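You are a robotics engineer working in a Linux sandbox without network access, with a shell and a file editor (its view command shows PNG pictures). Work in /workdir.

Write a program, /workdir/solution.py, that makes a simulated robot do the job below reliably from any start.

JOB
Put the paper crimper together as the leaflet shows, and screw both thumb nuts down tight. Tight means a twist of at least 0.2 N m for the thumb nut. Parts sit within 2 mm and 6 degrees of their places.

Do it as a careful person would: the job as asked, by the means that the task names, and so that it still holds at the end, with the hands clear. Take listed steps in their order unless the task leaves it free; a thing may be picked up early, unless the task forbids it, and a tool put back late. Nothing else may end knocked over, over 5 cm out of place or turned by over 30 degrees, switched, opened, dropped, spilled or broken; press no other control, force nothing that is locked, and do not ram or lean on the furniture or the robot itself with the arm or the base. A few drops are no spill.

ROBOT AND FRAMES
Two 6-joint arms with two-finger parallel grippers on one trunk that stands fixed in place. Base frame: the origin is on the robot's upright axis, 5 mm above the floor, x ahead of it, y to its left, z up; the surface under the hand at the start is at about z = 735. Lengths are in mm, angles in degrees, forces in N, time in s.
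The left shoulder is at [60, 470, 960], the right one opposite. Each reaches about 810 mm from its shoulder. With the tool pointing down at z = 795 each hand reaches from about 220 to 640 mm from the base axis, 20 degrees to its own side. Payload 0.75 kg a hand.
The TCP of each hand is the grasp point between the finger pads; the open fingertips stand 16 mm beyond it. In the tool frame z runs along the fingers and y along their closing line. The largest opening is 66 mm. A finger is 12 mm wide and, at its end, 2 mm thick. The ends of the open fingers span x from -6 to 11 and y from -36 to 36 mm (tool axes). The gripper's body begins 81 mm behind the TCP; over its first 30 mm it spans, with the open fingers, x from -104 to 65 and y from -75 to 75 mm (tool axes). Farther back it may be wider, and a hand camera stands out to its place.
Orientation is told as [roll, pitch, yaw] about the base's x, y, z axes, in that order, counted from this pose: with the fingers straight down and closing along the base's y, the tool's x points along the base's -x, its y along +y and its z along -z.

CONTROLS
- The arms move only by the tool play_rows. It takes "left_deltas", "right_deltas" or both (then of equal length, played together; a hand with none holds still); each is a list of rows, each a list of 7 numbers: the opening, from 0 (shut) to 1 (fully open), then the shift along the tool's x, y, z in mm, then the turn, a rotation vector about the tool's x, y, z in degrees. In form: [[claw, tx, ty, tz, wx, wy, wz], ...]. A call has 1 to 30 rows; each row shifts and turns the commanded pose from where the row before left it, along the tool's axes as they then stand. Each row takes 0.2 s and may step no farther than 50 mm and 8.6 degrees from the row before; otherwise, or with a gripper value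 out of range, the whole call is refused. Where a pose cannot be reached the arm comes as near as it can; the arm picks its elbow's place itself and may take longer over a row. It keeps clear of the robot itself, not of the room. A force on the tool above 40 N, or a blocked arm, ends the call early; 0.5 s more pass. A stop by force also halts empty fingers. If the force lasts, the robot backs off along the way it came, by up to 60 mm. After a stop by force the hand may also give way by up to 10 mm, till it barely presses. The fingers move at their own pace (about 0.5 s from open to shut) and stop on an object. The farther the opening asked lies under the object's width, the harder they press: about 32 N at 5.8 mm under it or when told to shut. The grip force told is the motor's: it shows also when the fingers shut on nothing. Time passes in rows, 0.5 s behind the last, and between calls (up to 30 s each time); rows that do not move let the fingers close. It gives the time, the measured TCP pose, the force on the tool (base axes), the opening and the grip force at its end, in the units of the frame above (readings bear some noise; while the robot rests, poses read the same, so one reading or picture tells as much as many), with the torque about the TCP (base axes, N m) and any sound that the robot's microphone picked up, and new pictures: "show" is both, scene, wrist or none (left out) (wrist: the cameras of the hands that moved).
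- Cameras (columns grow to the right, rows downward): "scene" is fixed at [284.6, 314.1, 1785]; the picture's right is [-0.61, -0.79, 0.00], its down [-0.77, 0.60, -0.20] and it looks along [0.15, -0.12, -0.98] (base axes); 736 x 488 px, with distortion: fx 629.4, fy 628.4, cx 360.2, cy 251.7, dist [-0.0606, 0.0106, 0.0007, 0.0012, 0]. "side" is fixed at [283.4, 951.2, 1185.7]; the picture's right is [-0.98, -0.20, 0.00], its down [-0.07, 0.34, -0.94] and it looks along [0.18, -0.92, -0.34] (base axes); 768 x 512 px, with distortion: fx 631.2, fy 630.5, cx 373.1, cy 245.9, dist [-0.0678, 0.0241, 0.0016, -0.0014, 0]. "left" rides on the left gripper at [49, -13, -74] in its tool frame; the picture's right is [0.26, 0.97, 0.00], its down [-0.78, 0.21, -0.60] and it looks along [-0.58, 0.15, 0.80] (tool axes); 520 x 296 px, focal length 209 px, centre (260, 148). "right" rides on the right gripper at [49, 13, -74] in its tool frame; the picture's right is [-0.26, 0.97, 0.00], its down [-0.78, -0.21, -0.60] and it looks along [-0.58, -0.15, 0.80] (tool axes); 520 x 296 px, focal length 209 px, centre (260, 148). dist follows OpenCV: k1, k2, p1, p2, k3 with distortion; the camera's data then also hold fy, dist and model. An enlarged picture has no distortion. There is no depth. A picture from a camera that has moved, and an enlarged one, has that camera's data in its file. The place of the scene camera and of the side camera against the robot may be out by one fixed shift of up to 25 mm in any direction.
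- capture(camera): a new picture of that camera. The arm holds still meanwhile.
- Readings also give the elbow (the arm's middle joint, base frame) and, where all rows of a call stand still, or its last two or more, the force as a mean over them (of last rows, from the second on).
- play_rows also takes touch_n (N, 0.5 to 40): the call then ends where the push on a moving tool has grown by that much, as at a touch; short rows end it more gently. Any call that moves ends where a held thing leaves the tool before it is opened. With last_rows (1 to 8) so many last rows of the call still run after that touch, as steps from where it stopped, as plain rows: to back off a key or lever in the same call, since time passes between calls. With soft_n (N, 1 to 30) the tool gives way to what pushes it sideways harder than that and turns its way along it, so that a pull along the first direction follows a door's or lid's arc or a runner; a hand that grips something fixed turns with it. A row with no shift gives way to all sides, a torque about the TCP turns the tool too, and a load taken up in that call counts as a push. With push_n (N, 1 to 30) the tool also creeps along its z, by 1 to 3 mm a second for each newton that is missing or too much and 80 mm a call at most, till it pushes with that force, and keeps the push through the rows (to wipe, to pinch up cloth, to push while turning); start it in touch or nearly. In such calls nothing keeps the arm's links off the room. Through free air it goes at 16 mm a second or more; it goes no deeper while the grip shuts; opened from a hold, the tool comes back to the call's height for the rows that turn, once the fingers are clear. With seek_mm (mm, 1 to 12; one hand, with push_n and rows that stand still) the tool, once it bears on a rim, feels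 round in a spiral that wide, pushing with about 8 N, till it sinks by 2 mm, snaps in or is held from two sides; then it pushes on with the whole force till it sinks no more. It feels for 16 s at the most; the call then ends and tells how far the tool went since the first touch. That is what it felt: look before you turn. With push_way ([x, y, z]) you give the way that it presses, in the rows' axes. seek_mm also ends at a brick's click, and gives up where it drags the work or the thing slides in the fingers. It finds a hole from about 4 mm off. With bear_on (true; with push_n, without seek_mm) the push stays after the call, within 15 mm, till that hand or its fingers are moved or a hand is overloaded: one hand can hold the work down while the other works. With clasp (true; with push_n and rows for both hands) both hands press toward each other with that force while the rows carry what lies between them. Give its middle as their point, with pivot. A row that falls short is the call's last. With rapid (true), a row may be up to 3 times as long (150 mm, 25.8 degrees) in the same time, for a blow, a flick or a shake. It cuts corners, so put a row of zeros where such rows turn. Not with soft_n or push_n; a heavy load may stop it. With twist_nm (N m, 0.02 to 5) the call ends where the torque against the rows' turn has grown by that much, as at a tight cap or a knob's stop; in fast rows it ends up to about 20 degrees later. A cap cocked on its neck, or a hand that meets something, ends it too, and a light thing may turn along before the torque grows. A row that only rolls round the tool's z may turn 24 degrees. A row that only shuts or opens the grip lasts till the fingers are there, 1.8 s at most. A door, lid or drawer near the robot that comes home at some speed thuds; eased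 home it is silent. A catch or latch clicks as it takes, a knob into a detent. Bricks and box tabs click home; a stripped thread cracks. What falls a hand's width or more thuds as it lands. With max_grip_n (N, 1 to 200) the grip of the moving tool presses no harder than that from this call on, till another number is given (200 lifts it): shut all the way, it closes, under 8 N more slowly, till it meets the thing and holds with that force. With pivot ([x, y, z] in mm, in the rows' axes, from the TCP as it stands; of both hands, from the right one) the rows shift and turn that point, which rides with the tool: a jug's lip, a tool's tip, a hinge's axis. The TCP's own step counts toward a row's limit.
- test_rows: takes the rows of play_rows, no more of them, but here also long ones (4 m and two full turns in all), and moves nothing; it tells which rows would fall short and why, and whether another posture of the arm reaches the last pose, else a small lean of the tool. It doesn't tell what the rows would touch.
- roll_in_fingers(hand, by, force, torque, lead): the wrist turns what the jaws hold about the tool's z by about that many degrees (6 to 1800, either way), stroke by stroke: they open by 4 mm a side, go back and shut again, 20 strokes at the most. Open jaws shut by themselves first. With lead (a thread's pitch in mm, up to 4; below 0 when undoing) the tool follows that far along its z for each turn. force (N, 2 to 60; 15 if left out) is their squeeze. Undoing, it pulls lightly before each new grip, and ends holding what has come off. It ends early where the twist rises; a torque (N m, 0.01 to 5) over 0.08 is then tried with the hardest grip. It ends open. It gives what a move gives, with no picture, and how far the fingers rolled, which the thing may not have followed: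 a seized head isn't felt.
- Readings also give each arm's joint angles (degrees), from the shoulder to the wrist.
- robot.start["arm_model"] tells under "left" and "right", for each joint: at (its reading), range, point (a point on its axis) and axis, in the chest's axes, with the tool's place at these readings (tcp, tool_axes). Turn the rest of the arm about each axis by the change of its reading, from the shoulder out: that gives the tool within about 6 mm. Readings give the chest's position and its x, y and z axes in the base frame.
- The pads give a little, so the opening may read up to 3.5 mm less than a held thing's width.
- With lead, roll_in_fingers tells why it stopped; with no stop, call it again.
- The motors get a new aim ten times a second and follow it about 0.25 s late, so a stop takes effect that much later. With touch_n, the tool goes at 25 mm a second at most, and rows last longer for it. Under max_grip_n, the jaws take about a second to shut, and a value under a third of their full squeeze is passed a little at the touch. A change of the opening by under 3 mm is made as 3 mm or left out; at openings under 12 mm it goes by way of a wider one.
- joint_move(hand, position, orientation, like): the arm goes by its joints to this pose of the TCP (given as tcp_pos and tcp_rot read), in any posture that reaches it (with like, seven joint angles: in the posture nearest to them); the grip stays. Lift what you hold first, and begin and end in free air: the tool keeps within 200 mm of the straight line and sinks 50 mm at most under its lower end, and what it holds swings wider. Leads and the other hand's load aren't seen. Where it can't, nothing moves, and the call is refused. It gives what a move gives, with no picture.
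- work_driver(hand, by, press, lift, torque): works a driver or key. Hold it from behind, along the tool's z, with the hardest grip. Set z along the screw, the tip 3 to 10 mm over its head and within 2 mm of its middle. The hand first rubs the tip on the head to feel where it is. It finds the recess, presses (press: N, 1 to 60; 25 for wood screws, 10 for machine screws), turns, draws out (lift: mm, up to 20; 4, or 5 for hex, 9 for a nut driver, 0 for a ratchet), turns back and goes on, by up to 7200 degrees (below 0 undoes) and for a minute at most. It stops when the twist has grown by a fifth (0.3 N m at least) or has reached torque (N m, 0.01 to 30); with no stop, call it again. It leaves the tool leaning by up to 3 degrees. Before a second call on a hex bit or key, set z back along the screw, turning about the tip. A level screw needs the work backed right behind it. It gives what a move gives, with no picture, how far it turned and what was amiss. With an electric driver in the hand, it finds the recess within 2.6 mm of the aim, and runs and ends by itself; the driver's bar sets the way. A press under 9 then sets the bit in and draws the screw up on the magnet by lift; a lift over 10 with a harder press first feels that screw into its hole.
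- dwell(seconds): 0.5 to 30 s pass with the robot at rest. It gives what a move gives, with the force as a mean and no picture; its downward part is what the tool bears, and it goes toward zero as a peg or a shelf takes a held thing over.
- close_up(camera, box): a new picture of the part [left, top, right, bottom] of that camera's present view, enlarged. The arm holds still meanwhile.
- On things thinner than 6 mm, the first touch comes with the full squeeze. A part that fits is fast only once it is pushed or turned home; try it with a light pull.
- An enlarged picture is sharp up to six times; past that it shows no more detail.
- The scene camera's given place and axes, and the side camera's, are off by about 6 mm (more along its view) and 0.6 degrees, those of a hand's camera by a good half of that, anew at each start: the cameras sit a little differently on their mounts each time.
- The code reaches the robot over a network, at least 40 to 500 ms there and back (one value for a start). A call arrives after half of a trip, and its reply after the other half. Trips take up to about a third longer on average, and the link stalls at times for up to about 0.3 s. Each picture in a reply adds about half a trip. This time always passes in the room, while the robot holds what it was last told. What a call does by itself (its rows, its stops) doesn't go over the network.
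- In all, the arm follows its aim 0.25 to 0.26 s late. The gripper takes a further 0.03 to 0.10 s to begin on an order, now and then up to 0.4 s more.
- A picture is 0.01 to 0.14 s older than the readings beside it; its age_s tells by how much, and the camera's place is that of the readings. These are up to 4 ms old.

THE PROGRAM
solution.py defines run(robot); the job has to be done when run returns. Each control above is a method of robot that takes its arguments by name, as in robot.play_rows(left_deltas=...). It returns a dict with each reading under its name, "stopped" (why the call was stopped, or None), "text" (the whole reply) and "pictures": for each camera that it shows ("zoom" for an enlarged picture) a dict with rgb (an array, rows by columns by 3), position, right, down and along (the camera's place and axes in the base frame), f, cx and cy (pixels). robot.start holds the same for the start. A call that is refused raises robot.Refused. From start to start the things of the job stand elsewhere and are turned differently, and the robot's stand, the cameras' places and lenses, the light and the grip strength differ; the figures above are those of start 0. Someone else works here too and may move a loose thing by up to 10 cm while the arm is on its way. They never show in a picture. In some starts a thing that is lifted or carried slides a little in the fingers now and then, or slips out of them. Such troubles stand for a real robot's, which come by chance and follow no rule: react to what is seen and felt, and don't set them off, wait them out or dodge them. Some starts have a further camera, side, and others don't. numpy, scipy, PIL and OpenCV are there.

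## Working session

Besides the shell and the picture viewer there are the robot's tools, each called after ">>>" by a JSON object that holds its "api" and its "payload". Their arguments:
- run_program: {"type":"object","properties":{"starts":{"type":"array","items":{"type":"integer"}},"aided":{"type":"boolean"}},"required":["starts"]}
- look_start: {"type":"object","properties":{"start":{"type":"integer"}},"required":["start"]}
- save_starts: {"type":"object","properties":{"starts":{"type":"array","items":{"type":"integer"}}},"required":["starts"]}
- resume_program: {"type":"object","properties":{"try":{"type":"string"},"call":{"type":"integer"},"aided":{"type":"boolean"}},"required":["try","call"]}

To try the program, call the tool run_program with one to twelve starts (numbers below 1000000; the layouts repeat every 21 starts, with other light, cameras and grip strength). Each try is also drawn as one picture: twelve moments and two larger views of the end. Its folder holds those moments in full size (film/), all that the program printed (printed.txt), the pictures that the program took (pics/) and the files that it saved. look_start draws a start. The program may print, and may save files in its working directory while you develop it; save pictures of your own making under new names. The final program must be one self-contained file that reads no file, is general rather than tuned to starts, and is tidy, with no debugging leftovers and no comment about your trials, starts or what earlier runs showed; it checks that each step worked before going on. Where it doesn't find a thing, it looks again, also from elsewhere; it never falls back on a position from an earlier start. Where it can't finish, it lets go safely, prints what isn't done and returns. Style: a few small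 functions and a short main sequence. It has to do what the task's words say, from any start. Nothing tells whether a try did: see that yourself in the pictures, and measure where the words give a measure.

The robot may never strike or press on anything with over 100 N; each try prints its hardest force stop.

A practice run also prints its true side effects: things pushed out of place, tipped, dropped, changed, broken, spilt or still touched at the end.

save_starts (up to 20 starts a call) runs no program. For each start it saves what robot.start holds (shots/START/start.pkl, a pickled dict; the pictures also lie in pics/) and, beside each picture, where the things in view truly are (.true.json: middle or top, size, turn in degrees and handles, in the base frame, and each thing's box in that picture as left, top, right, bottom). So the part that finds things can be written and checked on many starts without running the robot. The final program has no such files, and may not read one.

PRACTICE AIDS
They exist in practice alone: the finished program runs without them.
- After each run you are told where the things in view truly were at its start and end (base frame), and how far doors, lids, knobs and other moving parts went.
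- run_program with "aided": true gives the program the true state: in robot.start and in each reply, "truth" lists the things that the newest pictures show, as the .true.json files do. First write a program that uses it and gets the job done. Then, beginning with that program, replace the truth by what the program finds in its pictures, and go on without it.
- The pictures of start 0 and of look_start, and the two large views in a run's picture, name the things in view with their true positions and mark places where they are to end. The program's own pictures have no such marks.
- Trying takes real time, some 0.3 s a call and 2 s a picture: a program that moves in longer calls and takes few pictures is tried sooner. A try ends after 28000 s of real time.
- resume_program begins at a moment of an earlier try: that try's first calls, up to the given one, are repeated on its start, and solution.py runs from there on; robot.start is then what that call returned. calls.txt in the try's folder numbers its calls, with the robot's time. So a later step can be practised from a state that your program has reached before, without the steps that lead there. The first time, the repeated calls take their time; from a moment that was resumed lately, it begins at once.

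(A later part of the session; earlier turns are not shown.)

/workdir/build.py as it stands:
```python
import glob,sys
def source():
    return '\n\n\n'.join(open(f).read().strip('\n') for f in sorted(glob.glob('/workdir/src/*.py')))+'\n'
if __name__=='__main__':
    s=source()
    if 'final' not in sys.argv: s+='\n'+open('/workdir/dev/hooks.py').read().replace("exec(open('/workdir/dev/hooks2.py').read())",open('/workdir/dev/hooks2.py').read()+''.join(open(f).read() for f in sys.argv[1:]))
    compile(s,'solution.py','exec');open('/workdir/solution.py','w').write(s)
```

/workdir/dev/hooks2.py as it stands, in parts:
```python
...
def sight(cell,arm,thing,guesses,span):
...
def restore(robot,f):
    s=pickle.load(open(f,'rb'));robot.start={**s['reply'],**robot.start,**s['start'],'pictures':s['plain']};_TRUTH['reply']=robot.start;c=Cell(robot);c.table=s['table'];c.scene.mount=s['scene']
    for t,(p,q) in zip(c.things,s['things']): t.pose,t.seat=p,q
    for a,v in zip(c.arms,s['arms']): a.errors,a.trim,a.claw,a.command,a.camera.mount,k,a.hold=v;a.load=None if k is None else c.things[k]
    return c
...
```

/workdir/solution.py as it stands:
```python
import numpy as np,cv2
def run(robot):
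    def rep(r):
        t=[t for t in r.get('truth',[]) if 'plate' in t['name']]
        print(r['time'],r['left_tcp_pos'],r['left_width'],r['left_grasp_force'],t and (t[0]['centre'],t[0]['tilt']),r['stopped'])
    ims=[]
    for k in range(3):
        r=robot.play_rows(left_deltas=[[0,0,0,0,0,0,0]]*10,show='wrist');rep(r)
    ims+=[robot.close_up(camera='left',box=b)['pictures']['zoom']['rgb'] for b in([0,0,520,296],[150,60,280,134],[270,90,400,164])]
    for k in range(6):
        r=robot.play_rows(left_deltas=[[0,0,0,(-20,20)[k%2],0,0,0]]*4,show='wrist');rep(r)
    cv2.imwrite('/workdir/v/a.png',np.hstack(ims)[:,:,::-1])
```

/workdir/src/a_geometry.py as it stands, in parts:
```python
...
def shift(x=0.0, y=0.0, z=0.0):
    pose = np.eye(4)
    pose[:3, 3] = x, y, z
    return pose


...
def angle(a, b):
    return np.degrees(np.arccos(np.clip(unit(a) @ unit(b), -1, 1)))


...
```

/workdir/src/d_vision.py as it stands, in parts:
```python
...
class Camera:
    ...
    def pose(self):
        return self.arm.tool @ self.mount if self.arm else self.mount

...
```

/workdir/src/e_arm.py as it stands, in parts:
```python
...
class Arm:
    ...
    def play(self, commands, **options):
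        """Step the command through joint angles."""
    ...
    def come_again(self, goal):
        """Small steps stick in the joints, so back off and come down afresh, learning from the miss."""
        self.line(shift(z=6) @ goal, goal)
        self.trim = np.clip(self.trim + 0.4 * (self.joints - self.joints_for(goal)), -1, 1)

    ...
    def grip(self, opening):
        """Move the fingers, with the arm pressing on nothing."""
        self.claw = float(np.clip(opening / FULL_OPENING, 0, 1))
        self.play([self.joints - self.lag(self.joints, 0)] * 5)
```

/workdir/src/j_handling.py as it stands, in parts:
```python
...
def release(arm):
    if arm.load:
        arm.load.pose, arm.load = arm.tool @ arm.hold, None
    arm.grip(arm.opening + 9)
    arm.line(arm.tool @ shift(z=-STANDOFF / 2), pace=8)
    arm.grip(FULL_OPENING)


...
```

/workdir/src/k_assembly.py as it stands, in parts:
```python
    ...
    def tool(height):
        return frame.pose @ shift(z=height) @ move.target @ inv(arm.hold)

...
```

View /workdir/v/a.png

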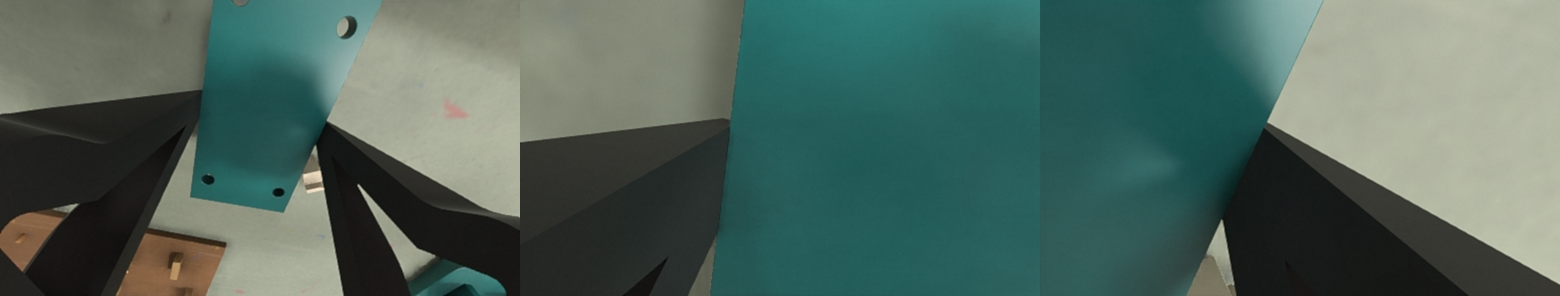

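```bash
cd /workdir
cat > /tmp/x.py <<'EOF'
def run(robot):
    cell=restore(robot,'/workdir/runs/018_start5/state_460.pkl');arm=cell.left;nut=arm.load;seat=shift(40,19,114)
    def spin(to,pace=22,**o):
        q=arm.command
        try: arm.play([np.r_[q[:5],s] for s in np.linspace(q[5],to,int(abs(to-q[5])/pace)+2)[1:]],show='wrist',**o)
        except Trouble as t: print(t);return True
    def rep(w):
        r=_TRUTH['reply'];t=max([t for t in _TRUTH['now'] if 'nut' in t['name']],key=lambda t:t['centre'][2])
        print(w,'q6',round(arm.joints[5]),'F',r['left_contact_force'],'Tz',r['left_wrist_torque'][2],'w',arm.opening,'nut',t['centre'][2],t['yaw'],'tool',(inv(cell.frame.pose@seat)@arm.tool)[:3,3])
    spin(165);rep('first');h=7
    for k in range(12):
        arm.grip(38);arm.load=None;spin(-165)
        nut.pose=sight(cell,arm,nut,[cell.frame.pose@seat@shift(z=h)],4);h=(inv(cell.frame.pose@seat)@nut.pose)[2,3];inh=inv(arm.tool)@nut.pose;print('  h',round(h,2),'in tool',inh[:3,3],round(angle(-inh[:3,2],UP),1))
        miss=inh[:3,3]-(0.5,0,12)
        if norm(miss*(1,1,.6))>1.3: arm.come_again(arm.tool@shift(*miss))
        arm.grip(0);s=spin(165,twist_nm=0.3);rep(k)
        if s:
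            for j in range(2):
                arm.grip(38);spin(-100);arm.grip(0);rep('before');spin(0,3,twist_nm=0.4+.3*j);rep('slow')
            break
    release(arm)
EOF
python build.py /tmp/x.py
```

```text
(no output)
```

>>> {"api": "resume_program", "payload": {"try": "018_start5", "call": 460, "aided": true}}

```text
start 5: the program ran to its end; ended at 883 s after 52 calls; force stops 0; side effects: none; picture: runs/020_start5/film.png
truly, at the start (base frame, mm): crimper frame middle [455.0, 252.0, 795.0], turned -67.0 degrees; drive roller middle [562.0, 43.0, 768.0], turned 97.0 degrees; upper roller middle [496.0, 43.0, 768.0], turned -78.0 degrees; bearing block middle [509.0, -235.0, 744.0], turned 153.0 degrees; bearing block middle [302.0, -220.0, 744.0], turned -154.0 degrees; top plate middle [430.0, 28.0, 760.0], turned -81.0 degrees; thumb nut middle [565.0, -117.0, 752.0], turned 110.0 degrees; thumb nut middle [502.0, -95.0, 752.0], turned -179.0 degrees; crimper parts board middle [512.0, -25.0, 755.0], turned -81.0 degrees; crimper leaflet middle [770.0, 225.0, 869.0], turned -90.0 degrees
truly, at the end (base frame, mm): crimper frame middle [451.0, 250.0, 795.0], turned -67.0 degrees; drive roller middle [455.0, 241.0, 783.0], turned -157.0 degrees; upper roller middle [451.0, 250.0, 812.0], turned -157.0 degrees; bearing block middle [467.0, 213.0, 825.0], turned -67.0 degrees; bearing block middle [436.0, 286.0, 825.0], turned -67.0 degrees; top plate middle [451.0, 250.0, 838.0], turned -66.0 degrees; thumb nut middle [485.0, 221.0, 850.0], turned 138.0 degrees; thumb nut middle [281.0, 58.0, 744.0], turned -167.0 degrees; crimper parts board middle [512.0, -25.0, 755.0], turned -81.0 degrees; crimper leaflet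 middle [770.0, 225.0, 869.0], turned -90.0 degrees
first q6 164 F [-4.5, 2.1, 4.1] Tz 0.04 w 24.4 nut 855.0 1.0 tool [ 1.7  0.2 23.2]
  h 8.99 in tool [ 0.8 -0.2 14.3] 0.5
0 q6 164 F [-1.9, 2.6, 0.6] Tz 0.05 w 24.4 nut 855.0 33.0 tool [ 2.5  1.1 22. ]
  h 7.91 in tool [-0.8  1.  15.1] 0.8
1 q6 164 F [-0.4, 0.1, -0.1] Tz 0.0 w 24.4 nut 854.0 63.0 tool [ 1.6  0.1 20. ]
  h 7.08 in tool [ 0.6 -0.3 12.9] 0.9
2 q6 164 F [-5.1, 2.5, 0.8] Tz 0.01 w 24.4 nut 853.0 93.0 tool [ 1.5  0.2 19.7]
  h 6.16 in tool [ 0.4 -0.3 14.2] 0.8
3 q6 164 F [2.7, -1.6, -0.7] Tz 0.05 w 24.4 nut 852.0 123.0 tool [ 1.8  0.3 17.8]
  h 5.23 in tool [ 0.3  0.1 13.6] 0.9
4 q6 164 F [-5.3, 1.6, -0.6] Tz -0.01 w 24.4 nut 851.0 153.0 tool [ 2.   0.3 18.3]
  h 4.16 in tool [ 0.2  0.4 13.9] 0.7
5 q6 164 F [-4.1, 2.3, -2.7] Tz 0.02 w 24.4 nut 850.0 -177.0 tool [ 2.1  0.5 18. ]
  h 3.34 in tool [ 0.4 -0.  14.3] 0.8
the left arm stopped: stopped in row 9 (left hand): the held thing left the tool; the commanded pose is now the measured one
6 q6 11 F [-4.9, 3.0, 7.0] Tz 0.01 w 0.0 nut 852.0 145.0 tool [-5.5 -7.2 17.7]
before q6 -100 F [-1.8, 1.0, -1.7] Tz 0.06 w 24.4 nut 850.0 144.0 tool [ 3.3 -2.6 20.6]
the left arm stopped: stopped in row 15 (left hand): the held thing left the tool; the commanded pose is now the measured one
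slow q6 -57 F [-1.8, -0.6, 6.4] Tz -0.01 w 0.0 nut 850.0 139.0 tool [  2.9 -17.9  17.9]
before q6 -100 F [6.3, -8.5, 1.2] Tz 0.05 w 0.0 nut 850.0 138.0 tool [ 10.8 -17.3  20.5]
slow q6 -1 F [-2.6, -2.1, -0.5] Tz 0.07 w 0.0 nut 850.0 138.0 tool [  9.3 -17.8  19.5]
```

```bash
cd /workdir && cat > /tmp/x.py <<'EOF'
def run(robot):
    cell=restore(robot,'/workdir/runs/018_start5/state_460.pkl');arm=cell.left;nut=arm.load;seat=shift(40,19,114)
    def spin(to,pace=22,**o):
        q=arm.command
        try: arm.play([np.r_[q[:5],s] for s in np.linspace(q[5],to,int(abs(to-q[5])/pace)+2)[1:]],show='wrist',**o)
        except Trouble as t: print(str(t)[:150]);return True
    def rep(w):
        r=_TRUTH['reply'];t=max([t for t in _TRUTH['now'] if 'nut' in t['name']],key=lambda t:t['centre'][2])
        print(w,'q6',round(arm.joints[5],1),round(arm.command[5],1),'Tz',r['left_wrist_torque'][2],'w',arm.opening,r['left_grasp_force'],'nut',t['centre'][2],t['yaw'],'tool',(inv(cell.frame.pose@seat)@arm.tool)[:3,3]);return r['left_wrist_torque'][2]
    def regrip(q6,at):
        arm.grip(38);arm.load=None;spin(q6)
        for _ in range(4):
            nut.pose=sight(cell,arm,nut,[nut.pose],4);inh=inv(arm.tool)@nut.pose;miss=inh[:3,3]-at
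            if norm(miss*(1,1,.6))<.9: break
            arm.come_again(arm.tool@shift(*miss))
        arm.grip(0);return inh[:3,3]
    spin(165);nut.pose=arm.tool@arm.hold
    for k in range(6):
        regrip(-163,(1,0,12));spin(165)
    print(regrip(-160,(3.5,0,12)));spin(-150,5);rep('a')
    for k in range(22):
        if spin(arm.command[5]+2.5) or abs(rep(k))>.6: break
    release(arm)
EOF
python build.py /tmp/x.py
```

```text
(no output)
```

>>> {"api": "resume_program", "payload": {"try": "018_start5", "call": 460, "aided": true}}

```text
start 5: the program ran to its end; ended at 895 s after 81 calls; force stops 0; side effects: none; picture: runs/021_start5/film.png
truly, at the start (base frame, mm): crimper frame middle [455.0, 252.0, 795.0], turned -67.0 degrees; drive roller middle [562.0, 43.0, 768.0], turned 97.0 degrees; upper roller middle [496.0, 43.0, 768.0], turned -78.0 degrees; bearing block middle [509.0, -235.0, 744.0], turned 153.0 degrees; bearing block middle [302.0, -220.0, 744.0], turned -154.0 degrees; top plate middle [430.0, 28.0, 760.0], turned -81.0 degrees; thumb nut middle [565.0, -117.0, 752.0], turned 110.0 degrees; thumb nut middle [502.0, -95.0, 752.0], turned -179.0 degrees; crimper parts board middle [512.0, -25.0, 755.0], turned -81.0 degrees; crimper leaflet middle [770.0, 225.0, 869.0], turned -90.0 degrees
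truly, at the end (base frame, mm): crimper frame middle [455.0, 252.0, 795.0], turned -68.0 degrees; drive roller middle [458.0, 243.0, 783.0], turned -158.0 degrees; upper roller middle [455.0, 251.0, 812.0], turned -158.0 degrees; bearing block middle [440.0, 289.0, 825.0], turned -68.0 degrees; top plate middle [455.0, 252.0, 838.0], turned -67.0 degrees; thumb nut middle [488.0, 222.0, 850.0], turned 150.0 degrees; thumb nut middle [281.0, 58.0, 744.0], turned -167.0 degrees; crimper leaflet middle [770.0, 225.0, 869.0], turned -90.0 degrees; crimper parts board middle [512.0, -25.0, 755.0], turned -81.0 degrees
[ 3.8  0.2 11.3]
a q6 -150.6 -150.0 Tz 0.09 w 24.8 22.1 nut 850.0 175.0 tool [-1.1 -0.7 14.6]
0 q6 -148.1 -147.5 Tz 0.04 w 24.8 22.5 nut 850.0 173.0 tool [-1.  -0.6 14.6]
1 q6 -145.6 -145.0 Tz 0.08 w 24.8 22.5 nut 850.0 170.0 tool [-1.  -0.6 14.7]
2 q6 -143.1 -142.5 Tz 0.1 w 24.8 21.9 nut 850.0 168.0 tool [-1.1 -0.5 14.7]
3 q6 -140.3 -140.0 Tz 0.11 w 24.8 22.2 nut 850.0 165.0 tool [-1.1 -0.3 14.7]
4 q6 -138.2 -137.5 Tz 0.11 w 24.8 22.4 nut 850.0 163.0 tool [-1.  -0.5 14.7]
5 q6 -135.4 -135.0 Tz 0.14 w 24.8 21.8 nut 850.0 160.0 tool [-0.9 -0.6 14.7]
6 q6 -133.4 -132.5 Tz 0.18 w 24.8 22.7 nut 850.0 158.0 tool [-0.7 -0.5 14.7]
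7 q6 -130.9 -130.0 Tz 0.19 w 25.2 22.3 nut 850.0 156.0 tool [-0.8 -0.3 14.7]
8 q6 -128.8 -127.5 Tz 0.2 w 25.2 21.2 nut 850.0 155.0 tool [-1.  -0.1 14.7]
9 q6 -126.1 -125.0 Tz 0.24 w 25.2 22.2 nut 850.0 155.0 tool [-1.2  0.4 14.8]
10 q6 -123.1 -122.5 Tz 0.16 w 25.2 22.0 nut 850.0 155.0 tool [-1.4  0.6 14.8]
11 q6 -120.7 -120.0 Tz 0.18 w 25.2 21.9 nut 850.0 155.0 tool [-1.6  0.8 14.8]
12 q6 -118.3 -117.5 Tz 0.15 w 24.8 22.2 nut 850.0 154.0 tool [-1.6  0.9 14.8]
13 q6 -115.5 -115.0 Tz 0.16 w 24.8 22.1 nut 850.0 154.0 tool [-1.8  1.2 14.8]
14 q6 -113.1 -112.5 Tz 0.17 w 24.4 21.8 nut 850.0 154.0 tool [-2.   1.5 14.7]
15 q6 -110.9 -110.0 Tz 0.23 w 24.4 22.1 nut 850.0 154.0 tool [-2.2  1.8 14.7]
16 q6 -108.6 -107.5 Tz 0.33 w 24.4 22.0 nut 850.0 154.0 tool [-2.6  2.1 14.8]
17 q6 -106.4 -105.0 Tz 0.35 w 24.4 22.1 nut 850.0 153.0 tool [-2.6  2.3 14.9]
18 q6 -104.0 -102.5 Tz 0.4 w 24.4 21.9 nut 850.0 152.0 tool [-2.6  2.6 14.9]
19 q6 -101.6 -100.0 Tz 0.43 w 24.4 22.1 nut 850.0 150.0 tool [-2.6  2.9 14.7]
20 q6 -98.9 -97.5 Tz 0.28 w 24.8 21.8 nut 850.0 150.0 tool [-2.4  3.1 14.7]
21 q6 -96.5 -95.0 Tz 0.3 w 24.8 21.5 nut 850.0 150.0 tool [-2.2  3.2 14.8]
```

```bash
cd /workdir; wc -l src/*.py dev/*.py; ls runs | tail -5
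```

```text
   79 src/a_geometry.py
  100 src/b_shapes.py
   76 src/c_models.py
  151 src/d_vision.py
  125 src/e_arm.py
   88 src/f_kinds.py
  107 src/g_cell.py
  137 src/h_travel.py
  156 src/i_plan.py
   81 src/j_handling.py
   67 src/k_assembly.py
   48 src/z_main.py
   29 dev/base0.py
   11 dev/brd.py
   30 dev/cal.py
   31 dev/col.py
   45 dev/dims.py
   42 dev/dims2.py
   14 dev/ed.py
   12 dev/eye.py
   47 dev/fing.py
   45 dev/hooks.py
   35 dev/hooks2.py
   10 dev/kin.py
   15 dev/lag.py
    7 dev/lay.py
   25 dev/lib.py
   10 dev/noise.py
   18 dev/offline.py
   33 dev/plantest.py
    8 dev/plot.py
   15 dev/plot1.py
   15 dev/roll.py
    9 dev/show.py
 1721 total
018_start13
018_start5
019_start13
020_start5
021_start5
```

```bash
cd /workdir; cat src/a_geometry.py src/b_shapes.py src/c_models.py
```

```text
"""Assemble the paper crimper: two rollers, two bearing blocks, the top plate and two thumb nuts.

Every part is located by fitting the edges of its model to enlarged pictures. The hand camera sees
the held part and its place together, so the arm's own errors drop out of the alignment.
Poses are 4 x 4 matrices in mm; angles are in degrees.
"""
from contextlib import suppress
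from dataclasses import dataclass, replace
from itertools import islice, product

import cv2
import numpy as np
from numpy.linalg import inv, norm
from scipy.optimize import least_squares
from scipy.spatial import ConvexHull
from scipy.spatial.transform import Rotation


# ---------------------------------------------------------------- poses

LEVEL, DOWN = np.eye(4), np.diag([-1.0, 1.0, -1.0, 1.0])
UP = np.array([0.0, 0.0, 1.0])


def shift(x=0.0, y=0.0, z=0.0):
    pose = np.eye(4)
    pose[:3, 3] = x, y, z
    return pose


def turn(x=0.0, y=0.0, z=0.0):
    pose = np.eye(4)
    pose[:3, :3] = cv2.Rodrigues(np.radians([x, y, z]))[0]
    return pose


def from_step(step):
    return shift(*step[:3]) @ turn(*step[3:])


def to_step(pose):
    return np.r_[pose[:3, 3], Rotation.from_matrix(pose[:3, :3]).as_rotvec(degrees=True)]


def apply(pose, points):
    return np.asarray(points, float) @ pose[:3, :3].T + pose[:3, 3]


def unit(vectors):
    return vectors / np.maximum(norm(vectors, axis=-1, keepdims=True), 1e-9)


def angle(a, b):
    return np.degrees(np.arccos(np.clip(unit(a) @ unit(b), -1, 1)))


def heading(vector):
    return np.degrees(np.arctan2(vector[1], vector[0]))


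def swing(a, b):
    """The shortest turn that takes direction a to direction b."""
    return turn(*unit(np.cross(a, b) + 1e-9) * angle(a, b))


def placed(pose, position):
    return shift(*position - pose[:3, 3]) @ pose


def levelled(pose):
    return shift(*pose[:3, 3]) @ turn(z=heading(pose[:, 0]))


def between(start, end, share):
    return start @ from_step(share * to_step(inv(start) @ end))


class Trouble(Exception):
    """A step did not work."""
# ---------------------------------------------------------------- shapes

def box(xs, ys, zs):
    return np.array(list(product(xs, ys, zs)), float)


def ring(radius, z, x=0.0, y=0.0, sides=32):
    around = np.arange(sides) * 2 * np.pi / sides
    return np.c_[x + radius * np.cos(around), y + radius * np.sin(around), np.full(sides, z)]


def lathe(profile, x=0.0, y=0.0):
    """A round body about z, from (radius, z) pairs."""
    return np.vstack([ring(radius, z, x, y) for radius, z in profile])


def spindle(profile):
    """A round body about x, from (radius, x) pairs."""
    return lathe(profile)[:, [2, 0, 1]]


class Shape:
    """A union of convex bodies, with sample points on its edges (up to a top) and on the rims of its holes."""

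    def __init__(self, bodies, spacing, rims=(), top=np.inf, rough=0.12, shiny=False):
        self.rough, self.shiny = rough, shiny
        hulls = [ConvexHull(body) for body in bodies]
        self.bodies = [hull.points[hull.vertices] for hull in hulls]
        self.planes = [np.unique(hull.equations.round(5), axis=0) for hull in hulls]
        self.corners = np.vstack(self.bodies)
        edges = [edge for hull in hulls for edge in self.hull_edges(hull)]
        edges += [(a, b, face, face) for rim, face in rims for a, b in zip(rim, np.roll(rim, 1, 0))]
        samples, carry = [], spacing / 2
        for a, b, one, other in edges:
            length = norm(b - a)
            samples += [(a + (b - a) * s / length, (b - a) / length, one, other)
                        for s in np.arange(carry, length, spacing)]
            carry = (carry - length) % spacing
        points, tangents, one, other = np.array(samples, float).transpose(1, 0, 2)
        bend = (one * other).sum(1)
        beside = [self.depth(points + 0.2 * unit(a - b) + 0.02 * b) > 0 for a, b in ((one, other), (other, one))]
        flush = [self.depth(points + 0.2 * a - 0.02 * b) > 0 for a, b in ((one, other), (other, one))]
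        covered = self.depth(points + 0.1 * (one + other)) > 0
        real = ~(beside[0] & beside[1]) & (covered | ~(flush[0] | flush[1])) & (points[:, 2] < top)
        self.points, self.tangents = points[real], tangents[real]
        self.faces = np.stack([one, other])[:, real]
        self.sharp = ((bend < 0.8) | (bend > 0.99999))[real]
        probes = np.vstack([self.corners, points])
        self.probes = probes[np.unique((probes / (6 * spacing)).round(), axis=0, return_index=True)[1]]
        self.bounds = self.corners.min(0), self.corners.max(0)

    @staticmethod
    def hull_edges(hull):
        for face, (corners, neighbours) in enumerate(zip(hull.simplices, hull.neighbors)):
            for k, other in enumerate(neighbours):
                normals = hull.equations[[face, other], :3]
                if face < other and normals[0] @ normals[1] < 0.9999:
                    yield *hull.points[np.delete(corners, k)], *normals

    def depth(self, points):
        """How deep points lie inside; outside, about minus their distance."""
        return np.max([-(points @ p[:, :3].T + p[:, 3]).max(-1) for p in self.planes], axis=0)

    def hides(self, points, eye):
        """Whether the shape stands between each of the points and the eye."""
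        hidden = np.zeros(len(points), bool)
        for planes in self.planes:
            near, far = points @ planes[:, :3].T + planes[:, 3], planes[:, :3] @ eye + planes[:, 3]
            cut = near / (near - far + 1e-12)
            enter = np.where(near > far, cut, 0).max(1, initial=0)
            hidden |= enter < np.where(near < far, cut, 1).min(1, initial=1)
        return hidden

    def edges_seen(self, eye):
        """Points and tangents of the edges that show from the eye."""
        front = ((eye - self.points) * self.faces).sum(-1) > 0
        index = np.flatnonzero((front[0] != front[1]) | (front[0] & self.sharp))
        outward = (self.faces[:, index] * np.where(front[:, index], 1, -0.5)[..., None]).sum(0)
        index = index[~self.hides(self.points[index] + 0.1 * outward, eye)]
        return self.points[index], self.tangents[index]


def gap(these, those, far=15.0):
    """About the least distance between two lists of (shape, pose), or far."""
    least = far
    for pair in product(these, those):
        for (shape, pose), (other, other_pose) in (pair, pair[::-1]):
            probes = apply(inv(pose) @ other_pose, other.probes)
            near = ((probes > shape.bounds[0] - least) & (probes < shape.bounds[1] + least)).all(1)
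            if near.any():
                least = min(least, -shape.depth(probes[near]).max())
    return least


def lowest(shape, pose):
    return apply(pose, shape.corners)[:, 2].min()


def standing(shape, pose, level):
    return shift(z=level - lowest(shape, pose)) @ pose
# ---------------------------------------------------------------- the parts and the gripper

POST_TOP = 98.0
STUDS = [(40.0, 19.0), (-40.0, -19.0)]
TIP = np.array([3.15, 0.0, 16.0])
FULL_OPENING = 66.0


def frame_shape():
    bodies = [np.vstack([lathe([(12, 0.7), (12, 16.6), (10.8, 17.9)], x, y)
                         for x, y in product((-67.8, 67.8), (-42.8, 42.8))])]
    for x, y in STUDS:
        xs = (x - 6, x + 6)
        bodies += [np.vstack([box(xs, (5.33 * s, 28 * s), (17.9, 94)), box(xs, (7.3 * s, 28 * s), [POST_TOP])])
                   for s in (-1, 1)]
        bodies += [box(xs, (-5.33, 5.33), (17.9, 42)),
                   lathe([(3, POST_TOP), (3, 116.8), (1.8, 118)], x, y),
                   lathe([(2.85, POST_TOP), (2.85, 102.8), (2, 104)], x, -y)]
    return Shape(bodies, 1.0)


def roller_shape(knob):
    bodies = [spindle([(13.9, -29.3), (14.8, -28.4), (14.8, 28.4), (13.9, 29.3)])]
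    for s in (-1, 1):
        bodies += [spindle([(6.4, 29.3 * s), (6.4, 32.3 * s), (5.35, 33.3 * s)]),
                   spindle([(5, 33.3 * s), (5, 54 if knob and s > 0 else 50 * s)])]
    return Shape(bodies + knob * [spindle([(19.3, 54), (20.8, 55.5), (20.8, 69.5), (19.3, 71)])], 1.0,
                 rough=0.5, shiny=True)


def block_shape():
    web = np.vstack([box((-6.4, 6.4), (-5, 5), (-6.7, 8)), box((-6.4, 6.4), (-4, 4), [-8])])
    flanges = [np.vstack([box((6.4 * s, 9.83 * s), (-11, 11), (-2.5, 8)), box((7.55 * s, 9.83 * s), (-11, 11), [-4.9])])
               for s in (-1, 1)]
    return Shape([web] + flanges, 0.5)


def plate_shape():
    rims = [(ring(3.35, 4 * s, x, y), UP * s) for x, y, s in product((-40, 40), (-19, 19), (-1, 1))]
    return Shape([box((-55, 55), (-27, 27), (-4, 4))], 0.8, rims)


def nut_shape():
    bodies = [lathe([(11.7, 8), (12.8, 7), (12.8, -0.9), (11.7, -1.9)]), lathe([(6.9, -1.9), (6.9, -7.8)])]
    return Shape(bodies, 0.5, [(ring(3.16, 8), UP), (ring(3.16, -7.8), -UP)], rough=0.25)


def board_shape():
    bodies = [box((-135, 135), (-110, 110), (0, 8)), box((-104, -24), (-89, -59), (4, 20))]
    bodies += [lathe([(3, 4), (3, 16)], x, -72) for x in (50, 100)]
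    for x, y in product((-110, -30), (59, -6)):
        bodies += [box((x - 4, x + 4), (y + low, y + high), (4, top))
                   for low, high, top in ((-15, -9, 39), (-9, 9, 27), (9, 15, 39))]
    return Shape(bodies, 1.0, top=8.1)


def finger_shape(side):
    waist = box((-16.8, 15.6), (4.2, 22.1), [-25])
    wedge = np.vstack([box((-1.8, 8.1), (0, 2.07), [16]), waist])
    knuckle = np.vstack([waist, box((-25, 25), (6, 28), [-40]), box((-25, 29), (7, 28), [-50]),
                         box((-20, 22), (9, 28), [-65])])
    return Shape([wedge * (1, side, 1), knuckle * (1, side, 1)], 0.5)


FRAME, BLOCK, PLATE, NUT = frame_shape(), block_shape(), plate_shape(), nut_shape()
DRIVE_ROLLER, UPPER_ROLLER = roller_shape(knob=True), roller_shape(knob=False)
BOARD = board_shape()
LEAFLET = Shape([np.vstack([box((-210, 210), (0, 193), [0]), box((-210, 210), [193], [265])])], 3.0)
PEDESTAL = Shape([box((-100, 195), (-700, 700), (600, 840))], 8.0)
FINGERS = {side: finger_shape(side) for side in (-1, 1)}
HAND_BODY = Shape([box((-32, 32), (-77, 77), (-115, -62)), box((-36, 36), (-46, 46), (-235, -115)),
                   box((-112, -32), (-30, 30), (-140, -75)), box((32, 70), (-30, 30), (-100, -64))], 1.5)


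def fingers(tool, opening):
    return [(shape, tool @ shift(y=side * opening / 2)) for side, shape in FINGERS.items()]
```

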